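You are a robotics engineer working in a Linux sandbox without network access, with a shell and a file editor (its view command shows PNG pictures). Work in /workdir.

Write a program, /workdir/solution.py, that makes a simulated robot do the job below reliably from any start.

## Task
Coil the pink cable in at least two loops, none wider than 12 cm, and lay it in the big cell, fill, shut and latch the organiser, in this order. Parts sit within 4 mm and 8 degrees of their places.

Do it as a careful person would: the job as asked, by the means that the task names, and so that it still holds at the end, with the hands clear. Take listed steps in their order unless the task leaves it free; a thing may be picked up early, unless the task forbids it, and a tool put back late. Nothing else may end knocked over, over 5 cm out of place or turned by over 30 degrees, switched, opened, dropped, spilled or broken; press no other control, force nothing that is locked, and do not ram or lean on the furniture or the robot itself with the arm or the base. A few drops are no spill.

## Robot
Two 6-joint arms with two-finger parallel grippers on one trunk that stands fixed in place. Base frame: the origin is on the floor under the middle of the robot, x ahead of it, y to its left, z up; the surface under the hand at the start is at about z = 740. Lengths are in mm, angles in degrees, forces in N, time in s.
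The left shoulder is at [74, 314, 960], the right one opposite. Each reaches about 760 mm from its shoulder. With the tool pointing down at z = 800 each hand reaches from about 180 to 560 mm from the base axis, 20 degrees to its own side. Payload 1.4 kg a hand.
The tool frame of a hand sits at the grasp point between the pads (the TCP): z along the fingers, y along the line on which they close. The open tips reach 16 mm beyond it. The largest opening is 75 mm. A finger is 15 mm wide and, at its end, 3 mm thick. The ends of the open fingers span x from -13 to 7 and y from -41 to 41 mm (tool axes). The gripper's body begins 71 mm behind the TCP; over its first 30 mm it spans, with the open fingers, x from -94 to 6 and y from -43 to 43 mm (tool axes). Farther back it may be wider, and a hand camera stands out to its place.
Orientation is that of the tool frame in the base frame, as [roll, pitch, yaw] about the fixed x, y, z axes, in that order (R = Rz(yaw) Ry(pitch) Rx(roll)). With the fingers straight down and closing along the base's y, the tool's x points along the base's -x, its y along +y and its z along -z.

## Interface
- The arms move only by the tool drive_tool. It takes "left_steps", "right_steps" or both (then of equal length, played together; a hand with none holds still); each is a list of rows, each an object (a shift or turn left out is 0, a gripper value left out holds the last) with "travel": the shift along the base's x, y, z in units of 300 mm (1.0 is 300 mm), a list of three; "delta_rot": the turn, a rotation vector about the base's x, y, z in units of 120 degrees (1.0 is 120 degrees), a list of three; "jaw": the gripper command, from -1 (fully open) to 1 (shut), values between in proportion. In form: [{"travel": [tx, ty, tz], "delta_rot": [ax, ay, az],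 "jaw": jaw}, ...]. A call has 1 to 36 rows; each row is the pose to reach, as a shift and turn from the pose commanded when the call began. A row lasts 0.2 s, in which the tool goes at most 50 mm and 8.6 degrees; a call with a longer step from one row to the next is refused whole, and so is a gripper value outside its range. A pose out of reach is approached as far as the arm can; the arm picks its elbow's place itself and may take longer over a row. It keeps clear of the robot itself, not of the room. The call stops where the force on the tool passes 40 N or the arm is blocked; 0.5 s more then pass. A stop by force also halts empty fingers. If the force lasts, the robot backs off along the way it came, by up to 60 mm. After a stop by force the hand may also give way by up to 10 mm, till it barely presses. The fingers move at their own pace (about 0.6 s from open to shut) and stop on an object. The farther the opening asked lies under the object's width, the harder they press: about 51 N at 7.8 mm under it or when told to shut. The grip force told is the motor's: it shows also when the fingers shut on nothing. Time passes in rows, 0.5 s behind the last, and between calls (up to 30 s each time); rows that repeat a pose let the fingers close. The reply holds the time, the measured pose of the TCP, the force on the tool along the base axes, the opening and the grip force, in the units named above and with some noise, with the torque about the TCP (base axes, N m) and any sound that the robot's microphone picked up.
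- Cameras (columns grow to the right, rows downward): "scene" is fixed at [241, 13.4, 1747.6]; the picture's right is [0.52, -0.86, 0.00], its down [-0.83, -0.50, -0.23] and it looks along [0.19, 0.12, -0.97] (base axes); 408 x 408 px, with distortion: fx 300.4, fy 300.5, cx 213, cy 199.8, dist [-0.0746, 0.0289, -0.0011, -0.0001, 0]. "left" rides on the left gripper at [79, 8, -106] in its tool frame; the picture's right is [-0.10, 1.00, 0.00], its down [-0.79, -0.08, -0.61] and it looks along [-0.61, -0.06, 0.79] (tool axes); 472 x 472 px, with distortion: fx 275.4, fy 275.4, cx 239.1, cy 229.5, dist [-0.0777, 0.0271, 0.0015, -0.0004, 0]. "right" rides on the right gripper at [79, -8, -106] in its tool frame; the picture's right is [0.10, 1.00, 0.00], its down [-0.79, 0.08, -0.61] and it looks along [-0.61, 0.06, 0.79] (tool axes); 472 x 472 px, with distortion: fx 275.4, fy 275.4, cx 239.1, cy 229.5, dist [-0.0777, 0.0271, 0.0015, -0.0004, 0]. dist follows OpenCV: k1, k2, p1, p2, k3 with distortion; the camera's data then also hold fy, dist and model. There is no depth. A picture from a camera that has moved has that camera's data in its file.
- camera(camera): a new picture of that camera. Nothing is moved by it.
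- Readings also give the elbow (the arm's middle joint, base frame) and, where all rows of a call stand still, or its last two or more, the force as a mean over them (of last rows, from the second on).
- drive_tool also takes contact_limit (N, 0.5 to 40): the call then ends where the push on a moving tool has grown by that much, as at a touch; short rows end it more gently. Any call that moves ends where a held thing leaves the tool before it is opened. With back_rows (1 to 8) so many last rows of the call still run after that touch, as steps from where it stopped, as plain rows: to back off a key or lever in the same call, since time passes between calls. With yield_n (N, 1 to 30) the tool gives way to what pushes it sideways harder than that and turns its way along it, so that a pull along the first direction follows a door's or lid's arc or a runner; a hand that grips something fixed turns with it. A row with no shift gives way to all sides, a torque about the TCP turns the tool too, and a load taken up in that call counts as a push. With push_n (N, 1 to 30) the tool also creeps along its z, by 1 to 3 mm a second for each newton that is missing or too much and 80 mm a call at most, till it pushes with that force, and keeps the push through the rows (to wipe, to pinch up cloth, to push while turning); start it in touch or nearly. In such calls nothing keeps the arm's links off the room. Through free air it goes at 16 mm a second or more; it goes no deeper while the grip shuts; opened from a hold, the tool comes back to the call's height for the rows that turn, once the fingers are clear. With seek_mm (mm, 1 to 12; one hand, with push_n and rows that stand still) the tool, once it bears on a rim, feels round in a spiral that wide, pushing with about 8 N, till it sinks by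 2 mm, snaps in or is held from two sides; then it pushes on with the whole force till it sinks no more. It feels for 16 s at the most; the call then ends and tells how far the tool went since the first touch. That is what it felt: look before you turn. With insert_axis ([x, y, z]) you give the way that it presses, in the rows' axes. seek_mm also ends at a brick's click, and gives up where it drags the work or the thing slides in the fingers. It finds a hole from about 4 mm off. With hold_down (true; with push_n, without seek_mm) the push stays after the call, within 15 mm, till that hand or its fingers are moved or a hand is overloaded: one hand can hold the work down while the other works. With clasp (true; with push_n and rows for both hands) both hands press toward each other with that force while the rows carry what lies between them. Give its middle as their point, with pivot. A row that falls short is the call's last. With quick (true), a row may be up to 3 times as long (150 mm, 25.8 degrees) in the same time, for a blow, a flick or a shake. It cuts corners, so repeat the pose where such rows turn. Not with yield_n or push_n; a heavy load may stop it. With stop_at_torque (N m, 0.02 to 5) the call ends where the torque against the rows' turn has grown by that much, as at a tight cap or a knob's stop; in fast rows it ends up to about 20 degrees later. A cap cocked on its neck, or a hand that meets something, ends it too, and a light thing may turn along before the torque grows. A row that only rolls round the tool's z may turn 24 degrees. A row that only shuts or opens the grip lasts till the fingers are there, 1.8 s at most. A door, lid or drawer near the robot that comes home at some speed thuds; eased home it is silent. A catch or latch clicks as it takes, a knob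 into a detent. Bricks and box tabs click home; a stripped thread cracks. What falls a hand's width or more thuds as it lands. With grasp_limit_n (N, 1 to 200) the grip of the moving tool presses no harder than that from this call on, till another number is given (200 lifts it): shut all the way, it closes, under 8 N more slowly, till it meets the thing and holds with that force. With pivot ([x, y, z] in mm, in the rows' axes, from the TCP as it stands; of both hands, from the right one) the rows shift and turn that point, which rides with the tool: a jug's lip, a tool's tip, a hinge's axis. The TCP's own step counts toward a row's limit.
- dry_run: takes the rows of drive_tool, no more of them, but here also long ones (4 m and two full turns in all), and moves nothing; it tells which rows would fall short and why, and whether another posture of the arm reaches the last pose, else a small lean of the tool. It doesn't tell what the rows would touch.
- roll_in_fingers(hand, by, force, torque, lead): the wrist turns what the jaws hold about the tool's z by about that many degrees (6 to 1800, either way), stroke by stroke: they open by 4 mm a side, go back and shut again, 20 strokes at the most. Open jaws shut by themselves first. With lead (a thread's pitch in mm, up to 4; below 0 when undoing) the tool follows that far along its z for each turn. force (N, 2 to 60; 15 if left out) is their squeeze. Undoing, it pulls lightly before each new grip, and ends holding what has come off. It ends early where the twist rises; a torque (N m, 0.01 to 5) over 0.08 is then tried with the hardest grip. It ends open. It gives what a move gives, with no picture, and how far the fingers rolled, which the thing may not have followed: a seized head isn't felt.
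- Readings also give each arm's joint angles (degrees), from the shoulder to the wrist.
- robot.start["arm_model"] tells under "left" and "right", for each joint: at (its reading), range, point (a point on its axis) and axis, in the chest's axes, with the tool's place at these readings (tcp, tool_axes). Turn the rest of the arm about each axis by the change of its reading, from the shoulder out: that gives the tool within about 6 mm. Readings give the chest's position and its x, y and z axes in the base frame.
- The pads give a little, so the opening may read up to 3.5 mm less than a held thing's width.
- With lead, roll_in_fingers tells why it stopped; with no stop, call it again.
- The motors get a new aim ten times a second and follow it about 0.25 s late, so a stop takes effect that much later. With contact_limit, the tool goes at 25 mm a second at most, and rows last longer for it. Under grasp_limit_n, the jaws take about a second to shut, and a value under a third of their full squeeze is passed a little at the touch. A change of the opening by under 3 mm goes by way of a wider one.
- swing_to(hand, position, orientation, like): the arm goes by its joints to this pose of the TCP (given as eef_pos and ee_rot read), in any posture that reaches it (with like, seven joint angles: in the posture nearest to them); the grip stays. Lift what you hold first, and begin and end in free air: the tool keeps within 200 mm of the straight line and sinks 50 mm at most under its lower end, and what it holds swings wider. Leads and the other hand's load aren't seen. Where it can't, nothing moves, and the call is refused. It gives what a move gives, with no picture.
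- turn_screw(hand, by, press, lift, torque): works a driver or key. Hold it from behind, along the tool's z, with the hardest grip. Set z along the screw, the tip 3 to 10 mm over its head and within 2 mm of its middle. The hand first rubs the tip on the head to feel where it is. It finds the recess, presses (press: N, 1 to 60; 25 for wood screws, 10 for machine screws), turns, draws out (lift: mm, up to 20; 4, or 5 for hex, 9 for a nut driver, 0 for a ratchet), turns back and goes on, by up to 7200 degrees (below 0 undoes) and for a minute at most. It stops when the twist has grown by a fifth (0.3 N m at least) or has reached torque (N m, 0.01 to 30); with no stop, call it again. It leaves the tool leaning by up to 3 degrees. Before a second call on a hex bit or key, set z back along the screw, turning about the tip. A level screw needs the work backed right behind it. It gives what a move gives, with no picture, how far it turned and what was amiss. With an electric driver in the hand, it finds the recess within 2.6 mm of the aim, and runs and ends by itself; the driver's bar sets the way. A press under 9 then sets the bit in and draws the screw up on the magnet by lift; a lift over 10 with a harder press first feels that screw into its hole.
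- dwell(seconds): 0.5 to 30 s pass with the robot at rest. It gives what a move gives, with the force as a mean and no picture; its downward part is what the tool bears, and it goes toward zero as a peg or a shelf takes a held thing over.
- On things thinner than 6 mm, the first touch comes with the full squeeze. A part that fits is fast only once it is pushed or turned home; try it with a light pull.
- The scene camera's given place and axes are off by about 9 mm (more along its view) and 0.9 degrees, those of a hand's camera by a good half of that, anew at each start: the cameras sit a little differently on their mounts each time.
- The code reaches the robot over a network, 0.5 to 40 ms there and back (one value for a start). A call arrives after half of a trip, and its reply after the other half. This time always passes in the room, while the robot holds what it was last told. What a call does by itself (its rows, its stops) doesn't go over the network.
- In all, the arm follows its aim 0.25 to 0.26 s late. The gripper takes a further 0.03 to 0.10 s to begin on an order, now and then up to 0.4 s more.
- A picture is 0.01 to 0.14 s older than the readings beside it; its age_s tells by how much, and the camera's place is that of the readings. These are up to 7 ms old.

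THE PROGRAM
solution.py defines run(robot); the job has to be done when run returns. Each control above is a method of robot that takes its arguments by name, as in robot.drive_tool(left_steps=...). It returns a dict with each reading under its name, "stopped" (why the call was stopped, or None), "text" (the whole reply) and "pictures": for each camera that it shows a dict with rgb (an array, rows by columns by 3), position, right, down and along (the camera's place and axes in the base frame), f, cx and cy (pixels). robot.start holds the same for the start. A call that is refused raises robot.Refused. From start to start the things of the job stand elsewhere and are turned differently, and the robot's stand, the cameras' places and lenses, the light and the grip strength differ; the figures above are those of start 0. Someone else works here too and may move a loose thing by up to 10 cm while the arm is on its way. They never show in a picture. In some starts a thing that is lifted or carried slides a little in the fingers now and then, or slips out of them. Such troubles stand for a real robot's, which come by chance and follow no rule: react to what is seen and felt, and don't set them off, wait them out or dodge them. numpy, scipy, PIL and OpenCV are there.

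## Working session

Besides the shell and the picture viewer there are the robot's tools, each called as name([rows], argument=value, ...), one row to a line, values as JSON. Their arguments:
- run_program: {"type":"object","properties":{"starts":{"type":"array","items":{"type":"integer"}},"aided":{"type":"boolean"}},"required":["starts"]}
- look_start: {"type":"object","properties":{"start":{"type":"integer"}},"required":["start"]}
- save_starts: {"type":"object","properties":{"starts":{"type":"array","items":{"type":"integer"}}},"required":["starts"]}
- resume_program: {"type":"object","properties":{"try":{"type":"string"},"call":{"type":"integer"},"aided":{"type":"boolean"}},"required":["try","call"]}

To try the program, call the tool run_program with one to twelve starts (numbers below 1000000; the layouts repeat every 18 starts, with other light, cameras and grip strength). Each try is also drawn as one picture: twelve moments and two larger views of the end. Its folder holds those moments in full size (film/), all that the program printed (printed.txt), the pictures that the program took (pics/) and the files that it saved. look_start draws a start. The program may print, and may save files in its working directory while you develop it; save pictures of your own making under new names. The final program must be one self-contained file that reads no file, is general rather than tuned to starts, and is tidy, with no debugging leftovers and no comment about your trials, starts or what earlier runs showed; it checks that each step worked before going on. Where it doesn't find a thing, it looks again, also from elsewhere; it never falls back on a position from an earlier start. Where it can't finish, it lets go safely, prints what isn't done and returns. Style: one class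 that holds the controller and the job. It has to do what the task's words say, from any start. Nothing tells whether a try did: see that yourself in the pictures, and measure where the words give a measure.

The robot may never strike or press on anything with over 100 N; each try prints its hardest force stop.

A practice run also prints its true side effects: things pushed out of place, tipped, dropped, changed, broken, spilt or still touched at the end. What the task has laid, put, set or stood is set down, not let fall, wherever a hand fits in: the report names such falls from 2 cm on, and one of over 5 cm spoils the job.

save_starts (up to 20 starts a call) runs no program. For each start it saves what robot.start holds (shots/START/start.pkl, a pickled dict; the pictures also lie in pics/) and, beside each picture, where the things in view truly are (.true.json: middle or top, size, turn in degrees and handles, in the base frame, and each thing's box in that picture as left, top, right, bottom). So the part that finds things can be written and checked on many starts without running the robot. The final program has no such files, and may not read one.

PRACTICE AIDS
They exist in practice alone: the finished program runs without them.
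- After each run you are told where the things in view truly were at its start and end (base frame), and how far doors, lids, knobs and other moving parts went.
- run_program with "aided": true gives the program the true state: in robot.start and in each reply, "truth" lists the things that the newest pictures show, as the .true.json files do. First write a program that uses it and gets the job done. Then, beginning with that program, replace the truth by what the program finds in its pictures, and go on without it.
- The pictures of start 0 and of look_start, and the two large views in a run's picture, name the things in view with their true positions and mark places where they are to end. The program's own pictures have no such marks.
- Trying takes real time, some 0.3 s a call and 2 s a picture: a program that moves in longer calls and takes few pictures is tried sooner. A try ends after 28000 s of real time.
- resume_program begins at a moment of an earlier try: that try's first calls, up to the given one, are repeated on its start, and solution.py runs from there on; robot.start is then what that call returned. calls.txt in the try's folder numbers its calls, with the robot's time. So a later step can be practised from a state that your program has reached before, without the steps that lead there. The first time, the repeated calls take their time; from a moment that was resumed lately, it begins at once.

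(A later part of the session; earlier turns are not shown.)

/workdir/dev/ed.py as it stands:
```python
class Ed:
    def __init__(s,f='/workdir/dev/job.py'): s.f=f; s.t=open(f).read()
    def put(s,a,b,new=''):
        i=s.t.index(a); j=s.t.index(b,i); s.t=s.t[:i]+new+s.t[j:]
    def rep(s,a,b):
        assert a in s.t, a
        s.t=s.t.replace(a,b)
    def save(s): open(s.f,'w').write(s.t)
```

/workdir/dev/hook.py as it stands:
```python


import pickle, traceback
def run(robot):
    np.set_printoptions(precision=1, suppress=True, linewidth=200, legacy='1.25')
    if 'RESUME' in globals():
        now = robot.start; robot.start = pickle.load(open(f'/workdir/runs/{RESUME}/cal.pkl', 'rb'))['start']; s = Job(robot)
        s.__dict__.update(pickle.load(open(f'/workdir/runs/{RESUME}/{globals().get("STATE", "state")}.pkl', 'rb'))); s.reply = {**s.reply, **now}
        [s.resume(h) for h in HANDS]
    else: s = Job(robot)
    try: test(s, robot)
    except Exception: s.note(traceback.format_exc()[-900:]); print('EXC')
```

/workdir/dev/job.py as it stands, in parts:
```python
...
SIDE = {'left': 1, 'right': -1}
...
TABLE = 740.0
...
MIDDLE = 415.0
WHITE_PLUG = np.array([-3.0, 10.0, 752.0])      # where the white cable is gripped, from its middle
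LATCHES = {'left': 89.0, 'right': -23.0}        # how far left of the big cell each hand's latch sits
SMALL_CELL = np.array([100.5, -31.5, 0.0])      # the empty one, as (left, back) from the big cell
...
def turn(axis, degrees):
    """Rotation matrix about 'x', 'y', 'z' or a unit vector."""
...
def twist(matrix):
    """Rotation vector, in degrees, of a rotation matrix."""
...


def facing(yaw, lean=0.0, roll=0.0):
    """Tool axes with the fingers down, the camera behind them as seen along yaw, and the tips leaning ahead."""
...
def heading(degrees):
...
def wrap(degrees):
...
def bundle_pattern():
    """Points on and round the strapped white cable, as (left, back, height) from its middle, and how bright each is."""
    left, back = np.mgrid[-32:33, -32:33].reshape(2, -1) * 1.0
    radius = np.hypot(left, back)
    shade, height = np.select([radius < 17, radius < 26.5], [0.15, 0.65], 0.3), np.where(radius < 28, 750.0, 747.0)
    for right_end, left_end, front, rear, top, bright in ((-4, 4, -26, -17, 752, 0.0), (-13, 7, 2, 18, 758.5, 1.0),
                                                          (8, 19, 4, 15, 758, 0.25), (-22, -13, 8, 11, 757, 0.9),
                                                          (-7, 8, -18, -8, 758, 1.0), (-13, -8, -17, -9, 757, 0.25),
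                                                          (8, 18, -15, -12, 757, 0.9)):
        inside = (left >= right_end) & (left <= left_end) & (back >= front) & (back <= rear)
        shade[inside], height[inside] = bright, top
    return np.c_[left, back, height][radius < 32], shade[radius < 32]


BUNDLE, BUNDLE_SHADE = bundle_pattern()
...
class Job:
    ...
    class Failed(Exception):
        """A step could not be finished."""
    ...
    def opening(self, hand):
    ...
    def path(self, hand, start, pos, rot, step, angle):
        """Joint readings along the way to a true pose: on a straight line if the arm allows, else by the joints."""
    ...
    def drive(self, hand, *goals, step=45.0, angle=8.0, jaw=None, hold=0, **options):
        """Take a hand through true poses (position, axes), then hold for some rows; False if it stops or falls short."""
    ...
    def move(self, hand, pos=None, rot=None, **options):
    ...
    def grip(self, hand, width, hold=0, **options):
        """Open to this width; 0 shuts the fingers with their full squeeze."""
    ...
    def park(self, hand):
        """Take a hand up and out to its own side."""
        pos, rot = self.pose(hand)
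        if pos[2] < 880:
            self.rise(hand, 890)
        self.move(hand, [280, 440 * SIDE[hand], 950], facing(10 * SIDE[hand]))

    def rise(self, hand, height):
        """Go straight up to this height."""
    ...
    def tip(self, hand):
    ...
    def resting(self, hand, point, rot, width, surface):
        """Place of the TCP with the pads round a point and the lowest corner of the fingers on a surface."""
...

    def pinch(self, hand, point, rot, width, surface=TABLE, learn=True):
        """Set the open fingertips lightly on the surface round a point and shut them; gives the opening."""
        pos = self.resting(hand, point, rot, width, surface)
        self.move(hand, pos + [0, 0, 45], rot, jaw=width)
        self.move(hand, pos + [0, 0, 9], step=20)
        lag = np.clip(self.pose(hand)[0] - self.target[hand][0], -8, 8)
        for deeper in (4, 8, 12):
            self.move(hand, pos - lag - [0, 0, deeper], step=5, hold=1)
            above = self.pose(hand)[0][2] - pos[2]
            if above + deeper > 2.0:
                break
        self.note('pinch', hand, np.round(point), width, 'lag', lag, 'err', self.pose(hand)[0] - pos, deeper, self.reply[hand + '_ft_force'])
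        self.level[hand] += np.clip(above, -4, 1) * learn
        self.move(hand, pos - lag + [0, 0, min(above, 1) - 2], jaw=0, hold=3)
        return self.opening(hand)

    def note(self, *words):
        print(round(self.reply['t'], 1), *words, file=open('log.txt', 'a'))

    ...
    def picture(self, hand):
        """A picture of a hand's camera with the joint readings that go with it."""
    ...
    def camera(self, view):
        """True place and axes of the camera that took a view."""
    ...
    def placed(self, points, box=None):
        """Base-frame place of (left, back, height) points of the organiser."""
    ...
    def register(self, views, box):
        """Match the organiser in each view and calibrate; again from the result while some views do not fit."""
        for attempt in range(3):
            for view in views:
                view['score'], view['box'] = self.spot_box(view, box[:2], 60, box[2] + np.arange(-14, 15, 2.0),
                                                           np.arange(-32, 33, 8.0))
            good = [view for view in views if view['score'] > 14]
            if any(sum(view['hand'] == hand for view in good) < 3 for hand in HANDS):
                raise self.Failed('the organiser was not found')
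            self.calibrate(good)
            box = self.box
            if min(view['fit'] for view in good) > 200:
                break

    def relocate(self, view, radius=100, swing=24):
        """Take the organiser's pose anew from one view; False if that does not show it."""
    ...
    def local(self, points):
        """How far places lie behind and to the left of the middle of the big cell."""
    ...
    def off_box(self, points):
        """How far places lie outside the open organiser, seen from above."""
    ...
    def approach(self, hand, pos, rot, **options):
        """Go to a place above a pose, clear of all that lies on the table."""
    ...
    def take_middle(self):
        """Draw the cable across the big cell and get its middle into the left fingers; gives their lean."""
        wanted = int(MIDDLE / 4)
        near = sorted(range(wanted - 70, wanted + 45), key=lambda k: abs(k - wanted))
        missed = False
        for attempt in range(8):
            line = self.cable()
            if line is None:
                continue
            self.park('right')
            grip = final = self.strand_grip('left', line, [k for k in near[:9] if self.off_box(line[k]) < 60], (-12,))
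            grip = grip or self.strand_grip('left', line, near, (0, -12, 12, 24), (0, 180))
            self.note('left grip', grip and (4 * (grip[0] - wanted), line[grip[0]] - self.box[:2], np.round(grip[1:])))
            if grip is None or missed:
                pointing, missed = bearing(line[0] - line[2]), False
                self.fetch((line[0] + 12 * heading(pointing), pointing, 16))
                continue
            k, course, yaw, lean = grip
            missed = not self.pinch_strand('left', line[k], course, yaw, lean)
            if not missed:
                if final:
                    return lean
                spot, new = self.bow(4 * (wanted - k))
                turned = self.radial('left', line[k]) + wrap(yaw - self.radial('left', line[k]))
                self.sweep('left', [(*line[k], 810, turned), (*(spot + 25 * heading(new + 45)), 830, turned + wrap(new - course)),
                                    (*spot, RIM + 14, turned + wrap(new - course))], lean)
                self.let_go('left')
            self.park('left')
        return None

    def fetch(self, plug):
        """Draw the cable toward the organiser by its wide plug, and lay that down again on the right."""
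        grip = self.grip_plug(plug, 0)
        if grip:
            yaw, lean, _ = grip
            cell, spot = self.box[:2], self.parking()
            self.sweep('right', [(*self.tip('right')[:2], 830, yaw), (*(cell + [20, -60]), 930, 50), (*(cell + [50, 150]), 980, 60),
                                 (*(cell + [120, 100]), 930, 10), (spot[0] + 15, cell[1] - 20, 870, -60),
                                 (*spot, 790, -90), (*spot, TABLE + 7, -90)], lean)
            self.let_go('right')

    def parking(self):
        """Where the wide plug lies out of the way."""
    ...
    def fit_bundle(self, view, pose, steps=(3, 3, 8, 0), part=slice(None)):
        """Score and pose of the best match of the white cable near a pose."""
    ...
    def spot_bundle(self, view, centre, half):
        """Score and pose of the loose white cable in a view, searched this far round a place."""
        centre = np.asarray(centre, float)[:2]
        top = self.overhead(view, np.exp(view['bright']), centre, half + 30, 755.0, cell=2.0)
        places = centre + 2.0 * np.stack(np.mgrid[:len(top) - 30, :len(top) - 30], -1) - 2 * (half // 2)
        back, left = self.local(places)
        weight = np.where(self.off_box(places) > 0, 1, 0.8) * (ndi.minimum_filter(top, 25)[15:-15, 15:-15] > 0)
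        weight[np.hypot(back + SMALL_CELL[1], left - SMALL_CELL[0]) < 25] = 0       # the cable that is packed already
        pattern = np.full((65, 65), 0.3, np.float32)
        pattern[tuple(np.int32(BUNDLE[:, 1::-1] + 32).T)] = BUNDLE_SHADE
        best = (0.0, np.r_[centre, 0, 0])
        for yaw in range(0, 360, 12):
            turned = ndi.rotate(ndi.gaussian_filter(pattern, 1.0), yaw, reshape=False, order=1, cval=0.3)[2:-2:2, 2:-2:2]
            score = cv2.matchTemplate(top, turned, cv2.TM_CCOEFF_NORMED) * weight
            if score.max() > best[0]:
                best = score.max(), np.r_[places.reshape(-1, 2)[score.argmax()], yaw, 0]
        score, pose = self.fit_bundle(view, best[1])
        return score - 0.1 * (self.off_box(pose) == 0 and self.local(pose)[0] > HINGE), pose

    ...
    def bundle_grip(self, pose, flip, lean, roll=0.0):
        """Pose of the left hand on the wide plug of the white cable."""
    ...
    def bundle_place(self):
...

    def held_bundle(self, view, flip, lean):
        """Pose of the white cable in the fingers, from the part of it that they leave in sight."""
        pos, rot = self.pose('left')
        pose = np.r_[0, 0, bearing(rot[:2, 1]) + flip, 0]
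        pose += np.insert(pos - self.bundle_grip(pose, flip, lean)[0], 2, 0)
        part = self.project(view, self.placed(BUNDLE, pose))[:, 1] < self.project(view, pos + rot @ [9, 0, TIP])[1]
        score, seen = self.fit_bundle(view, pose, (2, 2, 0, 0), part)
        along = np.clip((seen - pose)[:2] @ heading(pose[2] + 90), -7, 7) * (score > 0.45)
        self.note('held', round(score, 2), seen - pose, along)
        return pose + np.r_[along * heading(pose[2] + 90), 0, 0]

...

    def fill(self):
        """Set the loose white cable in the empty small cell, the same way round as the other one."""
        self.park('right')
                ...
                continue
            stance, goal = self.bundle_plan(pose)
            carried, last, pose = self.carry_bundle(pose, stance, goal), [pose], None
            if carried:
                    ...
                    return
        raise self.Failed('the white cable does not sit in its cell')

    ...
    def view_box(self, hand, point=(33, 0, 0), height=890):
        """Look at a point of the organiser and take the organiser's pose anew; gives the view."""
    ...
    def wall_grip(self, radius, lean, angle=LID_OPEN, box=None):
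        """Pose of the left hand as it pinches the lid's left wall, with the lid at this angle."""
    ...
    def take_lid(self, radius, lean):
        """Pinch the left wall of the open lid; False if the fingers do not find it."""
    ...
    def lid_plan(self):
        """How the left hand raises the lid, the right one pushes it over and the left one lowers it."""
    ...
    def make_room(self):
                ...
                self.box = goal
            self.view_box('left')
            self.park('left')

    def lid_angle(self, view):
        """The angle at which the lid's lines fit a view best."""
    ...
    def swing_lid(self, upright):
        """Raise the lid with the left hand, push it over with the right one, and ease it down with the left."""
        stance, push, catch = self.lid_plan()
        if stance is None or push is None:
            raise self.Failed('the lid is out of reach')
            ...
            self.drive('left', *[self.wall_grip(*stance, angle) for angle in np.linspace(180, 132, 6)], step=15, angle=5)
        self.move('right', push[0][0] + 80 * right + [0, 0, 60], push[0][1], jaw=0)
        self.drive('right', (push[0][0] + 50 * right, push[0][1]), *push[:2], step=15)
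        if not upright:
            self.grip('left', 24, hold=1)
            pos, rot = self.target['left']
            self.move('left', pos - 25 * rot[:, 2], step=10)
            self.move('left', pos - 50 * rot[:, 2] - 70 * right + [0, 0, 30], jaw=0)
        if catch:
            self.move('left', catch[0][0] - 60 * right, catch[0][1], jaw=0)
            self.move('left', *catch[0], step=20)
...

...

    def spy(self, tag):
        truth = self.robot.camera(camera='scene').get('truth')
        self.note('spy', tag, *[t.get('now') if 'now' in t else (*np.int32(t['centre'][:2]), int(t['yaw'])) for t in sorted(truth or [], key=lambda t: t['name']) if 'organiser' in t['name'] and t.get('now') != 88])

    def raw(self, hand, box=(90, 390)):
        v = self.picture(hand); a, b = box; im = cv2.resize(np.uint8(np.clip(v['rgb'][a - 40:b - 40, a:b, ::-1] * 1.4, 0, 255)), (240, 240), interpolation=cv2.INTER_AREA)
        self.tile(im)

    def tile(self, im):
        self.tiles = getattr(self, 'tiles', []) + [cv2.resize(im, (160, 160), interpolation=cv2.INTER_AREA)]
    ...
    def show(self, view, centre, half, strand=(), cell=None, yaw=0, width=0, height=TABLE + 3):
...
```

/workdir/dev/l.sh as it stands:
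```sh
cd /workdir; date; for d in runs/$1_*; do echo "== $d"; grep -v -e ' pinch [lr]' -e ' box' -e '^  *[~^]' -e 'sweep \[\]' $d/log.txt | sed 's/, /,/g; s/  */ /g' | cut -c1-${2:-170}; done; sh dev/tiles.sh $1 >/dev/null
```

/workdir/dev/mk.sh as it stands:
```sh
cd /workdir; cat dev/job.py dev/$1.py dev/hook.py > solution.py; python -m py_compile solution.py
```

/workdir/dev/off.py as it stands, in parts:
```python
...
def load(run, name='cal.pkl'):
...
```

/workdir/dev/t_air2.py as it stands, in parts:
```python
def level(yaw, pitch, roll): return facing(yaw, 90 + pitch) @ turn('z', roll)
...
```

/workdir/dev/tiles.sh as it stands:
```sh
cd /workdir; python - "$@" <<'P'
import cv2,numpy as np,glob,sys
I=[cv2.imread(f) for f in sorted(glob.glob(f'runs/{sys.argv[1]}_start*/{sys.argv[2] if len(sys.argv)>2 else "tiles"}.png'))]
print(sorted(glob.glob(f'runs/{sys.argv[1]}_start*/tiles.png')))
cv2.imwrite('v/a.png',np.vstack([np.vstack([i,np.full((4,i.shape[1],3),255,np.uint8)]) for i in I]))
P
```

View /workdir/runs/057_start10/film.png

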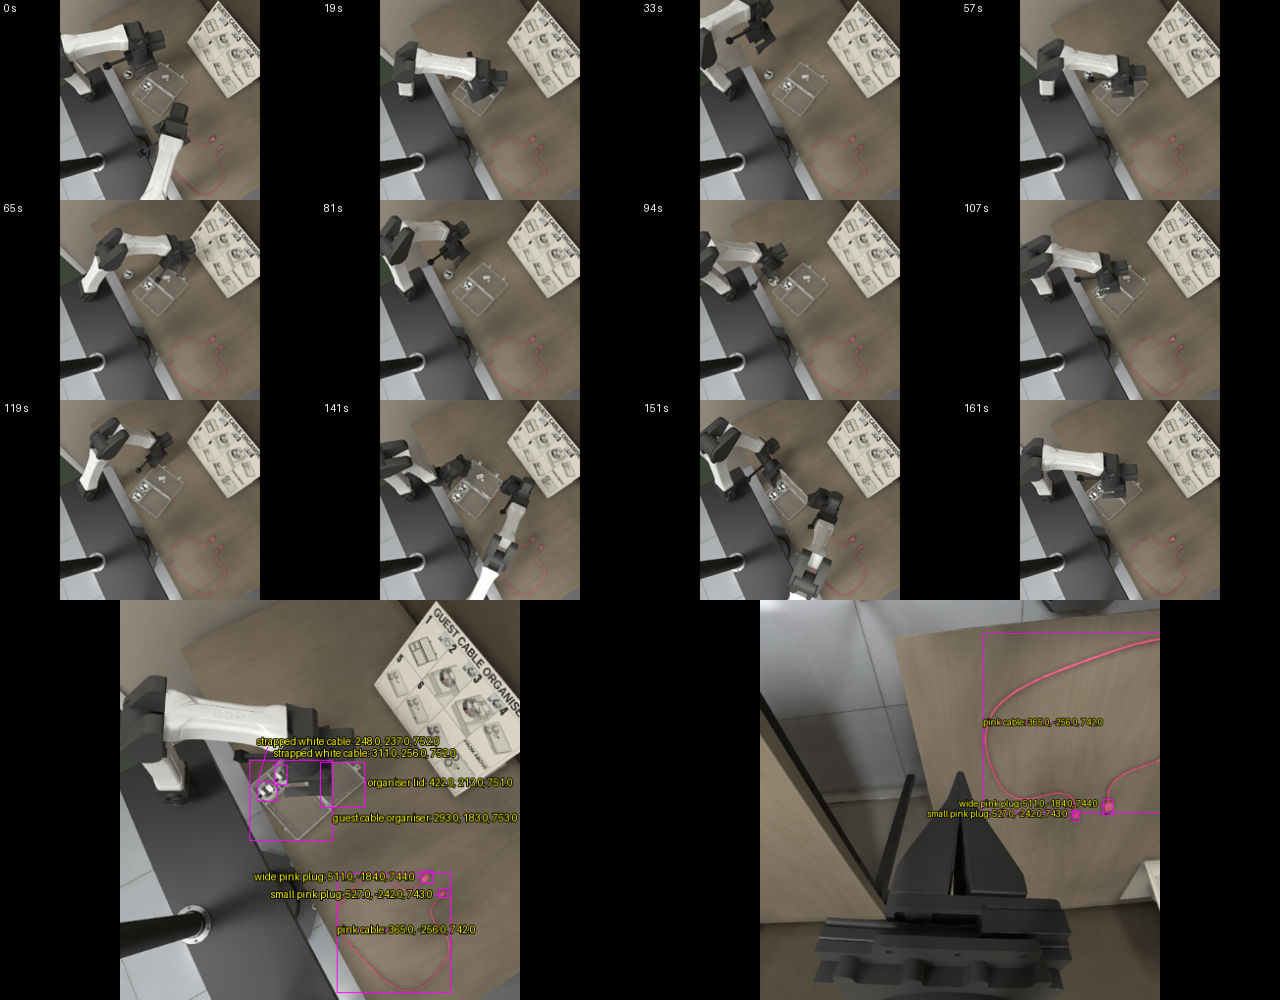

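```bash
cd /workdir && cat > /tmp/e.py <<'EOF'
import sys; sys.path.insert(0,'dev')
from ed import Ed
e=Ed()
e.rep("WHITE_PLUG = np.array([-3.0, 10.0, 752.0])","WHITE_PLUG = np.array([-3.0, 12.0, 752.0])")
e.rep("return np.c_[left, back, height][radius < 32], shade[radius < 32]","return np.c_[left, back + 2, height][radius < 32], shade[radius < 32]")
e.rep("pattern[tuple(np.int32(BUNDLE[:, 1::-1] + 32).T)] = BUNDLE_SHADE","pattern[tuple(np.int32(BUNDLE[:, 1::-1] + 32).clip(0, 64).T)] = BUNDLE_SHADE")
e.put("    def pinch(self, hand","    def note(",'''    def lower(self, hand, pos):
        """Go down to a place, or onto what is just above it; gives how far above it that is, and the joints' give."""
        self.move(hand, pos + [0, 0, 9], step=20)
        lag = np.clip(self.pose(hand)[0] - self.target[hand][0], -8, 8)
        for deeper in (4, 8, 12):
            self.move(hand, pos - lag - [0, 0, deeper], step=5, hold=1)
            above = self.pose(hand)[0][2] - pos[2]
            if above + deeper > 2.0:
                break
        self.note('pinch', hand, np.round(pos), 'lag', lag, 'err', self.pose(hand)[0] - pos, deeper, self.reply[hand + '_ft_force'])
        return above, lag

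    def pinch(self, hand, point, rot, width, surface=TABLE, learn=True):
        """Set the open fingertips lightly on the surface round a point and shut them; gives the opening."""
        pos = self.resting(hand, point, rot, width, surface)
        self.move(hand, pos + [0, 0, 45], rot, jaw=width)
        above, lag = self.lower(hand, pos)
        self.level[hand] += np.clip(above, -4, 1) * learn
        self.move(hand, pos - lag + [0, 0, min(above, 1) - 2], jaw=0, hold=3)
        return self.opening(hand)

''')
e.put("    def held_bundle(","    def fill(",'''    def take_bundle(self, pose, stance):
        """Pinch the white cable by its wide plug, after a look from right above; gives the hand's height over it."""
        pos, rot = self.bundle_grip(pose, *stance)
        self.approach('left', pos, rot, jaw=75)
        self.move('left', pos + [0, 0, 40], rot, step=20, hold=1)
        view = self.picture('left')
        score, seen = self.spot_bundle(view, pose, 40)
        self.note('close', round(score, 2), seen - pose)
        if score < 0.5 or abs(wrap(seen[2] - pose[2])) > 25:
            return None
        seen[3] = pose[3]
        pos, rot = self.bundle_grip(seen, *stance)
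        width = self.pinch('left', self.placed(WHITE_PLUG, seen), rot, 26, WHITE_PLUG[2] + seen[3], learn=False)
        self.note('white', np.round(stance), width, self.pose('left')[0] - pos)
        return self.pose('left')[0][2] - pos[2] if 11 < width < 17 else None

    def set_bundle(self, goal, stance, over):
        """Carry the white cable to a place and lower it there, into the organiser by sight; False if it is lost."""
        boxed = self.off_box(goal) == 0
        self.rise('left', self.pose('left')[0][2] + 45)
        for aside in (0, 4, -4, 0):
            pos, rot = self.bundle_grip(goal, *stance[:2])
            self.move('left', pos + [0, 0, 48], rot, step=25, angle=6)
            if self.opening('left') < 11 or not self.move('left', pos + [0, 0, 40], step=15, hold=1):
                return False
            if boxed:
                self.relocate(self.picture('left'), 24, 6)
                goal = self.bundle_place()
            pos, rot = self.bundle_grip(goal, *stance[:2])
            pos += [*(aside * heading(goal[2] + 90)), over]
            lag = self.pose('left')[0] - self.target['left'][0]
            rot = turn('z', twist(rot @ self.pose('left')[1].T)[2]) @ self.target['left'][1]
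            for height in (32, 24):
                self.move('left', pos - np.clip(lag, -10, 10) + [0, 0, height], rot, step=8, hold=1)
                lag = self.pose('left')[0] - self.target['left'][0]
            self.move('left', pos - np.clip(lag, -10, 10) - [0, 0, 3], step=5, hold=2)
            self.note('down', aside, self.pose('left')[0] - pos)
            if self.pose('left')[0][2] - pos[2] < 8:
                break
            self.move('left', self.target['left'][0] + [0, 0, 45], step=15)
        return self.opening('left') > 11

    def packed_bundle(self):
        """Pose of the white cable in its cell, with whether it sits right; None if it is not there."""
        view = self.view_box('left', SMALL_CELL, 855)
        score, pose = self.fit_bundle(view, self.spot_bundle(view, self.bundle_place(), 30)[1], (1, 1, 3, 3))
        clear, rear = self.fit_bundle(view, np.r_[self.placed(SMALL_CELL * [1, -1, 1])[:2], self.box[2], 2], (1, 1, 3, 3))
        miss = self.bundle_place() - pose
        self.note('packed', round(score, 2), round(clear, 2), np.array(self.local(pose)), round(wrap(miss[2]), 1), round(miss[3], 1), np.array(self.local(rear))); self.show(view, self.placed(SMALL_CELL)[:2], 60, height=760)
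        if score < 0.45:
            return None, False
        return pose, score > 0.85 * clear and np.linalg.norm(miss[:2]) < 2.8 and abs(wrap(miss[2])) < 5

''')
e.put("            carried, last, pose = self.carry_bundle","        raise self.Failed('the white cable does not sit",'''            over = self.take_bundle(pose, stance)
            carried = over is not None and self.set_bundle(goal, stance, over)
            self.grip('left', 23, hold=1)
            self.move('left', self.target['left'][0] + [0, 0, 70], step=20)
            last, pose = [goal if carried else self.tip('left')], None
            if carried and self.off_box(goal) == 0:
                pose, right = self.packed_bundle(); self.spy('packed')
                if right:
                    return
''')
e.rep('''        for attempt in range(3):
            middle = self.placed([33, 0, 0])[:2]
''','''        for attempt in range(3):
            self.park('left')
            middle = self.placed([33, 0, 0])[:2]
''')
e.rep('''            self.view_box('left')
            self.park('left')

    def lid_angle''','''            self.view_box('left')
        self.park('left')

    def lid_angle''')
e.rep('''        pos, rot = self.pose(hand)
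        if pos[2] < 880:
            self.rise(hand, 890)
        self.move(hand, [280, 440 * SIDE[hand], 950], facing(10 * SIDE[hand]))
''','''        pos, home = self.pose(hand)[0], np.array([280, 440 * SIDE[hand], 950])
        if pos[2] < 880:
            self.rise(hand, 890)
        if np.linalg.norm(self.target[hand][0] - home) > 1:
            self.move(hand, home, facing(10 * SIDE[hand]))
''')
e.put("        stance, push, catch = self.lid_plan()\n        if stance is None","        self.move('right', push[0][0] + 80",'''        self.park('left')
        stance, push, catch = self.lid_plan()
        if stance is None or push is None:
            raise self.Failed('the lid is out of reach')
        if not upright:
            if not self.take_lid(*stance):
                return
            self.spy('taken')
            self.drive('left', *[self.wall_grip(*stance, angle) for angle in np.linspace(180, 132, 6)], step=15, angle=5)
            self.spy('raised')
            self.view_box('right', (-25, -15, 0), 900)
            push = self.lid_plan()[1] or push
            self.move('right', self.target['right'][0] + [0, -100, 20])
        right = np.r_[heading(self.box[2] - 90), 0]
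''')
e.rep('''            self.grip('left', 24, hold=1)
            pos, rot = self.target['left']
''','''            self.grip('left', 24, hold=1); self.spy('handed')
            pos, rot = self.target['left']
''')
e.rep('''[0, 0, 30], jaw=0)
        if catch:''','''[0, 0, 30], jaw=0)
        catch = self.lid_plan()[2] or catch
        if catch:''')
e.put("    def spy(","    def raw(",'''    def spy(self, tag):
        truth = self.robot.camera(camera='scene').get('truth') or []
        box = [t for t in truth if t['name'] == 'guest cable organiser']; rel = []
        for t in truth if box else ():
            if 'white' in t['name']:
                d = np.array(t['centre']) - box[0]['centre']; rel.append(np.array([d[:2] @ heading(box[0]['yaw'] + 90), d[:2] @ heading(box[0]['yaw'] + 180) + 33.4, t['centre'][2] - 752, wrap(t['yaw'] - box[0]['yaw'])]))
        self.note('spy', tag, *[t.get('now') if 'now' in t else np.r_[t['centre'], t['yaw']] for t in sorted(truth, key=lambda t: t['name']) if 'organiser' in t['name'] and abs(t.get('now', 0) - 88) > .3], *sorted(rel, key=lambda r: r[0]))

''')
e.save()
EOF
python /tmp/e.py && sh dev/mk.sh t_w; python - <<'EOF'
import json,glob
t=json.load(open(sorted(glob.glob('/workdir/shots/5/pics/*.true.json'))[0])); 
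print(str(t)[:1500])
EOF
```

```text
{'time_s': 0.0, 'things': [{'name': 'pink cable', 'centre': [343.0, -236.0, 742.0], 'corners': [[314.0, -388.0, 742.0], [506.0, -158.0, 744.0], [372.0, -92.0, 742.0], [221.0, -285.0, 742.0]], 'top_z': 744.0, 'box': [-7, 83, 158, 251]}, {'name': 'big cell', 'top': [258.0, -6.0, 742.0], 'size': [132.0, 124.0], 'yaw': -67.0}, {'name': 'guest cable organiser', 'centre': [243.0, 24.0, 753.0], 'size': [203.0, 132.0, 27.0], 'yaw': -67.0, 'tilt': 0, 'foot_top_z': [740.0, 767.0], 'box': [103, -15, 318, 170]}, {'name': 'strapped white cable', 'centre': [248.0, 99.0, 752.0], 'size': [56.0, 56.0, 20.0], 'yaw': -67.0, 'tilt': 0, 'foot_top_z': [742.0, 762.0], 'box': [253, 51, 301, 103]}, {'name': 'strapped white cable', 'centre': [244.0, 220.0, 750.0], 'size': [56.0, 56.0, 20.0], 'yaw': -149.0, 'tilt': 0, 'foot_top_z': [740.0, 760.0], 'box': [357, 32, 411, 90]}, {'name': 'organiser lid', 'centre': [365.0, 75.0, 751.0], 'handles': [[424.0, 99.0, 744.0]], 'moves': 'turns', 'axis': [-0.38, 0.92, 0.0], 'pivot': [306.0, 50.0, 767.0], 'now': 188.4, 'shut_open': [0.0, 200.0], 'box': [176, 96, 344, 227]}, {'name': 'small pink plug', 'centre': [509.0, -220.0, 743.0], 'size': [11.0, 6.0, 28.0], 'yaw': -103.0, 'tilt': 90, 'foot_top_z': [740.0, 746.0], 'box': [104, 250, 112, 261]}, {'name': 'wide pink plug', 'centre': [523.0, -162.0, 744.0], 'size': [15.0, 8.0, 38.0], 'yaw': -103.0, 'tilt': 90, 'foot_top_z': [740.0, 748.0]}, {'name': 'leaflet', 'centre': [679.0, 81.0, 873.0], 'size': [420.0, 193.0, 26
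```

run_program(starts=[9,12,6,10], aided=true)

```text
start 9: the program ran to its end; ended at 189 s after 124 calls; force stops 0; side effects: none; picture: runs/058_start9/film.png
truly, at the start (base frame, mm): pink cable middle [311.0, -261.0, 742.0]; big cell top [240.0, 100.0, 742.0], turned -124.0 degrees; guest cable organiser middle [258.0, 129.0, 753.0], turned -124.0 degrees; strapped white cable middle [323.0, 165.0, 752.0], turned -124.0 degrees; strapped white cable middle [355.0, 325.0, 750.0], turned 33.0 degrees; right organiser latch middle [396.0, -33.0, 743.0], turned to 88.0 degrees (shut 0.0, open 110.0); organiser lid middle [367.0, 55.0, 751.0], turned to 188.4 degrees (shut 0.0, open 200.0); wide pink plug middle [451.0, -177.0, 744.0], turned -70.0 degrees
truly, at the end (base frame, mm): pink cable middle [311.0, -261.0, 742.0]; big cell top [292.0, 101.0, 742.0], turned -124.0 degrees; guest cable organiser middle [309.0, 129.0, 753.0], turned -124.0 degrees; strapped white cable middle [375.0, 166.0, 752.0], turned -124.0 degrees; strapped white cable middle [324.0, 205.0, 752.0], turned -124.0 degrees; organiser lid middle [418.0, 55.0, 751.0], turned to 188.4 degrees (shut 0.0, open 200.0); right organiser latch middle [448.0, -33.0, 743.0], turned to 88.0 degrees (shut 0.0, open 110.0); small pink plug middle [472.0, -234.0, 743.0], turned -70.0 degrees; leaflet middle [689.0, 100.0, 873.0], turned -90.0 degrees; wide pink plug middle [451.0, -177.0, 744.0], turned -70.0 degrees
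truly, parts that move: right organiser latch turns from 0 (shut) to 110 (open) degrees: 88 at the start, 88 to 88 on the way, 88 at the end; organiser lid turns from 0 (shut) to 200 (open) degrees: 188.4 at the start, 186.2 to 190 on the way, 188.4 at the end; left organiser latch turns from 0 (shut) to 110 (open) degrees: 88 at the start, 88 to 88 on the way, 88 at the end
EXC

start 12: the program ran to its end; ended at 211 s after 163 calls; force stops 0; side effects: none; picture: runs/058_start12/film.png
truly, at the start (base frame, mm): pink cable middle [331.0, -89.0, 742.0]; big cell top [292.0, 122.0, 742.0], turned -55.0 degrees; guest cable organiser middle [271.0, 149.0, 753.0], turned -55.0 degrees; strapped white cable middle [261.0, 223.0, 752.0], turned -55.0 degrees; strapped white cable middle [278.0, 376.0, 750.0], turned -138.0 degrees; organiser lid middle [380.0, 224.0, 751.0], turned to 188.4 degrees (shut 0.0, open 200.0); small pink plug middle [487.0, -80.0, 743.0], turned -112.0 degrees; wide pink plug middle [509.0, -24.0, 744.0], turned -112.0 degrees; leaflet middle [663.0, 99.0, 873.0], turned -87.0 degrees
truly, at the end (base frame, mm): pink cable middle [332.0, -90.0, 742.0]; big cell top [341.0, 122.0, 742.0], turned -68.0 degrees; guest cable organiser middle [327.0, 152.0, 753.0], turned -68.0 degrees; strapped white cable middle [332.0, 227.0, 752.0], turned -68.0 degrees; strapped white cable middle [274.0, 203.0, 752.0], turned -68.0 degrees; left organiser latch middle [247.0, 181.0, 764.0], turned to 0.0 degrees (shut 0.0, open 110.0); organiser lid middle [329.0, 153.0, 773.0], turned to -0.0 degrees (shut 0.0, open 200.0); right organiser latch middle [288.0, 77.0, 764.0], turned to 0.0 degrees (shut 0.0, open 110.0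)
truly, parts that move: organiser lid turns from 0 (shut) to 200 (open) degrees: 188.4 at the start, -0 to 188.5 on the way, -0 at the end; left organiser latch turns from 0 (shut) to 110 (open) degrees: 88 at the start, -0 to 88 on the way, 0 at the end; right organiser latch turns from 0 (shut) to 110 (open) degrees: 88 at the start, -0 to 88 on the way, 0 at the end

start 6: the program ran to its end; ended at 209 s after 177 calls; force stops 0; side effects: none; picture: runs/058_start6/film.png
truly, at the start (base frame, mm): pink cable middle [392.0, -352.0, 742.0]; big cell top [322.0, -91.0, 742.0], turned -100.0 degrees; guest cable organiser middle [327.0, -58.0, 753.0], turned -100.0 degrees; strapped white cable middle [371.0, 2.0, 752.0], turned -100.0 degrees; strapped white cable middle [527.0, 115.0, 750.0], turned 58.0 degrees; organiser lid middle [457.0, -82.0, 751.0], turned to 188.4 degrees (shut 0.0, open 200.0); wide pink plug middle [545.0, -359.0, 744.0], turned -122.0 degrees; small pink plug middle [513.0, -410.0, 743.0], turned -122.0 degrees
truly, at the end (base frame, mm): pink cable middle [392.0, -352.0, 742.0]; big cell top [318.0, -84.0, 742.0], turned -102.0 degrees; guest cable organiser middle [323.0, -51.0, 753.0], turned -102.0 degrees; strapped white cable middle [370.0, 8.0, 752.0], turned -102.0 degrees; strapped white cable middle [308.0, 21.0, 752.0], turned -109.0 degrees; organiser lid middle [453.0, -77.0, 751.0], turned to 188.4 degrees (shut 0.0, open 200.0); small pink plug middle [513.0, -410.0, 743.0], turned -122.0 degrees; wide pink plug middle [545.0, -359.0, 744.0], turned -122.0 degrees; leaflet middle [769.0, 65.0, 873.0], turned -92.0 degrees
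truly, parts that move: organiser lid turns from 0 (shut) to 200 (open) degrees: 188.4 at the start, 188.4 to 188.4 on the way, 188.4 at the end; left organiser latch turns from 0 (shut) to 110 (open) degrees: 88 at the start, 88 to 88 on the way, 88 at the end; right organiser latch turns from 0 (shut) to 110 (open) degrees: 88 at the start, 88 to 88 on the way, 88 at the end
EXC

start 10: the program ran to its end; ended at 240 s after 193 calls; force stops 0; side effects: none; picture: runs/058_start10/film.png
truly, at the start (base frame, mm): pink cable middle [365.0, -256.0, 742.0]; big cell top [355.0, 145.0, 742.0], turned -67.0 degrees; guest cable organiser middle [340.0, 175.0, 753.0], turned -67.0 degrees; strapped white cable middle [345.0, 250.0, 752.0], turned -67.0 degrees; strapped white cable middle [280.0, 367.0, 750.0], turned 134.0 degrees; organiser lid middle [462.0, 226.0, 751.0], turned to 188.4 degrees (shut 0.0, open 200.0); wide pink plug middle [511.0, -184.0, 744.0], turned -74.0 degrees; small pink plug middle [527.0, -242.0, 743.0], turned -75.0 degrees
truly, at the end (base frame, mm): pink cable middle [365.0, -256.0, 742.0]; big cell top [339.0, 149.0, 742.0], turned -83.0 degrees; guest cable organiser middle [333.0, 182.0, 753.0], turned -83.0 degrees; strapped white cable middle [355.0, 254.0, 752.0], turned -82.0 degrees; strapped white cable middle [293.0, 244.0, 752.0], turned -81.0 degrees; left organiser latch middle [262.0, 229.0, 764.0], turned to 0.0 degrees (shut 0.0, open 110.0); organiser lid middle [335.0, 182.0, 773.0], turned to -0.0 degrees (shut 0.0, open 200.0); right organiser latch middle [276.0, 118.0, 764.0], turned to 0.0 degrees (shut 0.0, open 110.0); small pink plug middle [527.0, -242.0, 743.0], turned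 -75.0 degrees; wide pink plug middle [511.0, -184.0, 744.0], turned -74.0 degrees
truly, parts that move: organiser lid turns from 0 (shut) to 200 (open) degrees: 188.4 at the start, -0 to 189.3 on the way, -0 at the end; left organiser latch turns from 0 (shut) to 110 (open) degrees: 88 at the start, -0 to 88.1 on the way, 0 at the end; right organiser latch turns from 0 (shut) to 110 (open) degrees: 88 at the start, -0 to 88.1 on the way, 0 at the end
```

```bash
cd /workdir && sh dev/l.sh 058 130
```

```text
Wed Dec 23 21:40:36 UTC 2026
== runs/058_start10
42.6 room 0 -5
55.9 relocate 33 264 [-1.4 0.6 -0.1]
58.0 room 0 0
62.0 bundle 0.44 [449.9 229.3 95.9 0. ]
63.9 bundle 0.45 [451.7 228.4 101. 0. ]
71.9 bundle 0.79 [271.6 370.8 225. 0. ]
77.0 close 0.75 [ 0.1 -2.1 -1. 0. ]
82.2 white [0 8 0] 13.9 [ 2.7 0.8 -0.9]
92.0 relocate 23 171 [-1.2 1.9 -0.2]
96.5 down 0 [ 0. -0.4 -0.1]
101.0 relocate 32 254 [1.7 1.2 0.4]
101.0 packed 0.79 0.68 [-33.1 96.4] 2.0 1.8 [30.8 99.9]
101.0 spy packed [341. 176. 753. -73.] 188.4 [-30.4 98.1 0. 0. ] [ 33.4 101.6 0. 1. ]
105.0 close 0.59 [-0.7 -1.2 2.5 -0.2]
110.0 white [0 8 0] 13.9 [2.2 0.4 0.3]
112.5 relocate 24 174 [-2.4 -0.3 0.5]
116.7 down 0 [-0. 1.3 18.1]
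119.5 relocate 22 158 [-0.2 0.2 -0.1]
123.8 down 4 [ 2.2 -1.4 10.4]
126.6 relocate 22 172 [ 0.8 -0. 0.8]
130.8 down -4 [ 0.5 -0.5 5. ]
135.1 relocate 30 255 [2.5 1.6 0.3]
135.1 packed 0.8 0.69 [-33.8 99.5] 0.4 2.0 [30.3 99.9]
135.1 spy packed [340. 177. 753. -71.] 188.4 [-30.6 101.1 0. 1. ] [ 34.8 100.7 0. 0. ]
137.3 relocate 34 239 [ 0.3 -3.6 -0.3]
137.3 lid [(185,41),(182,54),(188.4,127)]
139.3 room 0 0
145.9 spy taken [340. 177. 754. -72.] 188.4 [-31.8 100.5 0. 1. ] [ 33.9 102.3 0. 0. ]
148.8 spy raised [336. 177. 753. -72.] 134.5 [-30.9 100.2 0. 1. ] [ 33.6 101.3 0. 1. ]
152.2 relocate 29 266 [-6. 0.9 0.2]
159.3 spy handed [336. 177. 753. -72.] 135.1 [-31.8 100.5 0. 1. ] [ 33.9 102.3 0. 1. ]
168.4 spy pushed [321. 185. 753. -80.] 81.7 [-31.9 100. 0. 2. ] [ 33.4 101.6 0. 1. ]
171.1 spy low [321. 185. 753. -80.] 81.5 [-31.9 100. 0. 2. ] [ 33.4 101.6 0. 1. ]
172.6 spy out [321. 185. 753. -80.] 81.5 [-31.9 100. 0. 2. ] [ 33.4 101.6 0. 1. ]
179.0 relocate 34 243 [-18.2 5. -8.6]
179.0 lid [(78,53),(84,56),(81,154)]
193.2 spy pushed [321. 184. 753. -80.] 63.6 [-30.8 100.8 0. 1. ] [ 34.3 101.5 0. 0. ]
195.9 spy low [325. 180. 753. -82.] 13.9 [-31. 100.4 0. 1. ] [ 33.9 102.3 0. 0. ]
197.4 spy out [325. 180. 753. -82.] -0.0 [-31. 100.4 0. 1. ] [ 33.9 102.3 0. 0. ]
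203.8 relocate 33 267 [ 4. -4.6 -2.7]
203.8 lid [(15,43),(0,53),(22,57)]
205.1 relocate 33 241 [-1. -0.2 -0. ]
210.4 spy down [325. 180. 753. -82.] 16.0 -0.0 [-31. 100.4 0. 1. ] [ 33.9 102.3 0. 0. ]
211.5 pressed [ 3.3 0.6 -3.9]
212.6 spy 64 [332. 181. 753. -83.] -0.0 -0.0 [-32. 100.8 0. 2. ] [ 30.7 103.2 0. 1. ]
222.0 relocate 27 223 [ 4.7 3.6 -0.2]
227.2 spy down [331. 181. 753. -83.] 0.0 -0.0 16.0 [-31. 100.7 0. 2. ] [ 31.7 103.1 0. 1. ]
228.3 pressed [ 0.6 1.4 -0.9]
229.5 spy 64 [333. 182. 753. -83.] 0.0 -0.0 -0.0 [-32.1 99.8 0. 2. ] [ 30.6 102.2 0. 1. ]
238.0 relocate 34 265 [ 3. -1.8 -0.2]
== runs/058_start12
53.5 room 48 -10
68.5 relocate 34 280 [-1.6 0.5 0.4]
70.6 room 0 0
76.8 bundle 0.78 [259.8 384.4 312.5 0. ]
79.6 close 0.67 [-0.3 0.4 1. 0. ]
84.3 white [180 8 0] 14.0 [ 2.5 -0.4 -1.1]
96.2 down 0 [ 1.8 -1.4 -0.3]
103.0 bundle 0.73 [328.5 325.5 182. 0. ]
107.3 close 0.68 [ 0. -2.7 -1.5 0. ]
112.3 white [0 8 0] 13.7 [5.6 0.5 3.7]
120.4 relocate 23 200 [-2.5 1.1 0.1]
124.6 down 0 [ 1.8 -0.2 2.3]
129.0 relocate 32 228 [2.2 0.9 0.1]
129.0 packed 0.78 0.69 [-31.9 99.3] 1.9 1.8 [29.7 99.6]
129.0 spy packed [323. 149. 753. -66.] 188.4 [-29. 101. 0. 0.] [ 33.2 100.7 0. 1. ]
131.4 relocate 36 258 [ 1.2 -2.4 -0.1]
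131.4 lid [(22,59),(185,72),(188.4,157)]
133.6 room 0 0
141.0 spy taken [324. 149. 754. -66.] 188.4 [-29.4 100.1 0. 0. ] [ 33.2 100.7 0. 1. ]
143.9 spy raised [319. 148. 754. -65.] 134.7 [-29.6 100.1 1. 0. ] [ 33.5 100.5 1. 0. ]
147.2 relocate 30 262 [-4.7 0.7 0.6]
154.6 spy handed [318. 148. 753. -65.] 137.3 [-29.1 101.1 0. 0. ] [ 33.5 100.5 0. 0. ]
164.1 spy pushed [316. 151. 753. -67.] 68.7 [-28.9 101.1 0. 0. ] [ 33. 100.9 0. 0. ]
166.8 spy low [320. 148. 753. -69.] 14.8 [-29.9 100.6 0. 0. ] [ 32.8 102.2 0. 0. ]
168.3 spy out [320. 148. 753. -69.] -0.0 [-29.9 100.6 0. 0. ] [ 31.9 102.6 0. 0. ]
171.9 short: 79 ["row 1 (row 1: the arm would meet the robot's body; short by 3.0 mm and 0.0 degrees)"]
174.7 relocate 35 242 [-0. -2.3 -4.5]
174.7 lid [(3,34),(22,37),(0,94)]
175.9 relocate 33 229 [-0.4 -0.3 0.1]
181.1 spy down [320. 148. 753. -69.] 16.0 -0.0 [-29.9 100.6 0. 0. ] [ 31.9 102.6 0. 0. ]
182.2 pressed [ 5.7 2.2 -5.4]
183.3 spy 64 [328. 151. 753. -69.] -0.0 -0.0 [-30.8 100.9 0. 0. ] [ 31.5 101.6 0. 1. ]
192.3 relocate 28 252 [5.1 6.6 1. ]
197.7 spy down [326. 152. 753. -69.] 0.0 -0.0 27.0 [-31.2 100. 0. 1. ] [ 31.5 101.6 0. 1. ]
198.8 pressed [ 0. 1.7 -1.9]
199.9 spy 64 [327. 152. 753. -68.] 0.0 -0.0 -0.0 [-30. 100.5 0. 0. ] [ 32.7 101.1 0. 0. ]
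208.9 relocate 34 214 [ 2.6 -1.8 -0.4]
== runs/058_start6
51.6 room 0 0
56.2 bundle 0.52 [516. 111.8 141.5 0. ]
60.2 close 0.78 [-0.2 -1.2 3.5 0. ]
66.5 white [0 8 0] 13.8 [ 1.1 -0.3 -1.8]
68.6 short: 107 ['row 4 (left hand): the held thing left the tool; the commanded pose is now the measured one']
74.8 bundle 0.58 [507.6 116.7 131. 0. ]
78.6 close 0.77 [-0.7 -2.3 2. 0. ]
84.7 white [0 8 0] 13.8 [ 2.9 -0.3 -2.1]
92.6 relocate 22 95 [ 0.7 -0.6 -0.1]
97.3 down 0 [ 0.5 -1.2 24.9]
100.1 relocate 23 125 [-1.8 1.5 0.1]
104.6 down 4 [ 1.4 -2.6 24.8]
107.4 relocate 24 124 [-2.1 -1.1 -0.2]
112.1 down -4 [ 0.8 0.4 24.4]
114.9 relocate 25 145 [1.4 1.2 0.3]
119.4 down 0 [ 1.3 -1.2 24.5]
125.1 relocate 30 255 [ 0.6 0.8 -0.1]
125.1 packed 0.74 0.59 [-34.5 102.6] -0.0 1.8 [30.6 99.6]
125.1 spy packed [ 327. -58. 753. -100.] 188.4 [-31.7 104. 0. 1. ] [ 33.9 100.3 0. 0. ]
129.1 close 0.43 [-27.6 -35.8 -6.5 -0.2]
135.8 bundle 0.72 [294. 14.7 349. 0. ]
139.3 close 0.42 [-27.9 -34.1 -6.6 0. ]
146.1 bundle 0.73 [294.1 14.9 348.5 0. ]
149.6 close 0.43 [-27.2 -35.8 -4.5 0. ]
156.3 bundle 0.72 [294.1 15.2 348.5 0. ]
159.9 close 0.46 [ -8.7 -32.2 -85.5 0. ]
166.4 bundle 0.72 [294.8 15.5 349. 0. ]
169.9 close 0.53 [-2. -1.8 0.1 0. ]
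175.1 white [0 8 0] 14.0 [ 3.5 -2.8 2.2]
177.6 relocate 23 149 [-4.5 6.5 -0.8]
181.9 down 0 [ 2. -3.5 21.2]
184.7 relocate 24 132 [ 0.1 0.2 -0.1]
189.0 down 4 [ 2.6 -3. 20.9]
191.8 relocate 22 116 [-1.3 -0.9 -0.4]
196.1 down -4 [ 0.4 -0.1 20.5]
198.9 relocate 25 135 [1.5 0.7 0.2]
203.2 down 0 [ 0.8 -1.4 20.6]
208.9 relocate 29 240 [ 0.3 1.7 -0.2]
208.9 packed 0.74 0.58 [-32.3 99.1] 8.0 2.0 [30. 99.6]
208.9 spy packed [ 323. -51. 753. -102.] 188.4 [-29.6 100.7 0. -7. ] [ 33.7 100.9 0. 0. ]
208.9 Traceback (most recent call last):
 File "solution.py",line 1345,in run
 try: test(s,robot)
 File "solution.py",line 1329,in test
 s.fill(); s.snap('fill')
 File "solution.py",line 1109,in fill
 raise self.Failed('the white cable does not sit in its cell')
<run_path>.Job.Failed: the white cable does not sit in its cell

== runs/058_start9
70.4 room 48 0
84.5 relocate 33 274 [-1.9 0.9 -0.2]
86.8 room 0 0
90.1 bundle 0.76 [345. 329.3 123. 0. ]
92.8 close 0.75 [-1.2 -0.9 -1.5 0. ]
98.8 white [0 8 0] 14.0 [ 1.7 0.3 -2. ]
107.0 relocate 23 117 [1.3 2.5 0. ]
111.4 down 0 [ 0.4 -0.1 1.1]
117.8 relocate 27 165 [-1.5 -1.2 0.1]
117.8 packed 0.76 0.7 [-33.1 103.9] 1.6 2.0 [29.9 99.7]
117.8 spy packed [ 309. 129. 753. -124.] 188.4 [-30.1 104.8 0. 0. ] [ 34. 101. 0. 0.]
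122.9 close 0.44 [ -3.8 -4.7 -169.1 0. ]
130.8 bundle 0.76 [314.6 211.8 325. 0. ]
135.8 close 0.47 [0.7 0.7 1.5 0. ]
143.6 bundle 0.77 [314.7 211.6 325. 0. ]
148.5 close 0.48 [0.5 0.9 1.5 0. ]
156.3 bundle 0.76 [314.6 211.8 325. 0. ]
161.3 close 0.44 [ -3.3 -4.9 -169. 0. ]
169.1 bundle 0.76 [315.5 211.3 324.5 0. ]
174.0 close 0.47 [0.1 1.8 2.6 0. ]
181.8 bundle 0.76 [314.3 211.8 325. 0. ]
186.8 close 0.44 [ -3.3 -4.9 -169.4 0. ]
189.5 Traceback (most recent call last):
 File "solution.py",line 1345,in run
 try: test(s,robot)
 File "solution.py",line 1329,in test
 s.fill(); s.snap('fill')
 File "solution.py",line 1109,in fill
 raise self.Failed('the white cable does not sit in its cell')
<run_path>.Job.Failed: the white cable does not sit in its cell
```

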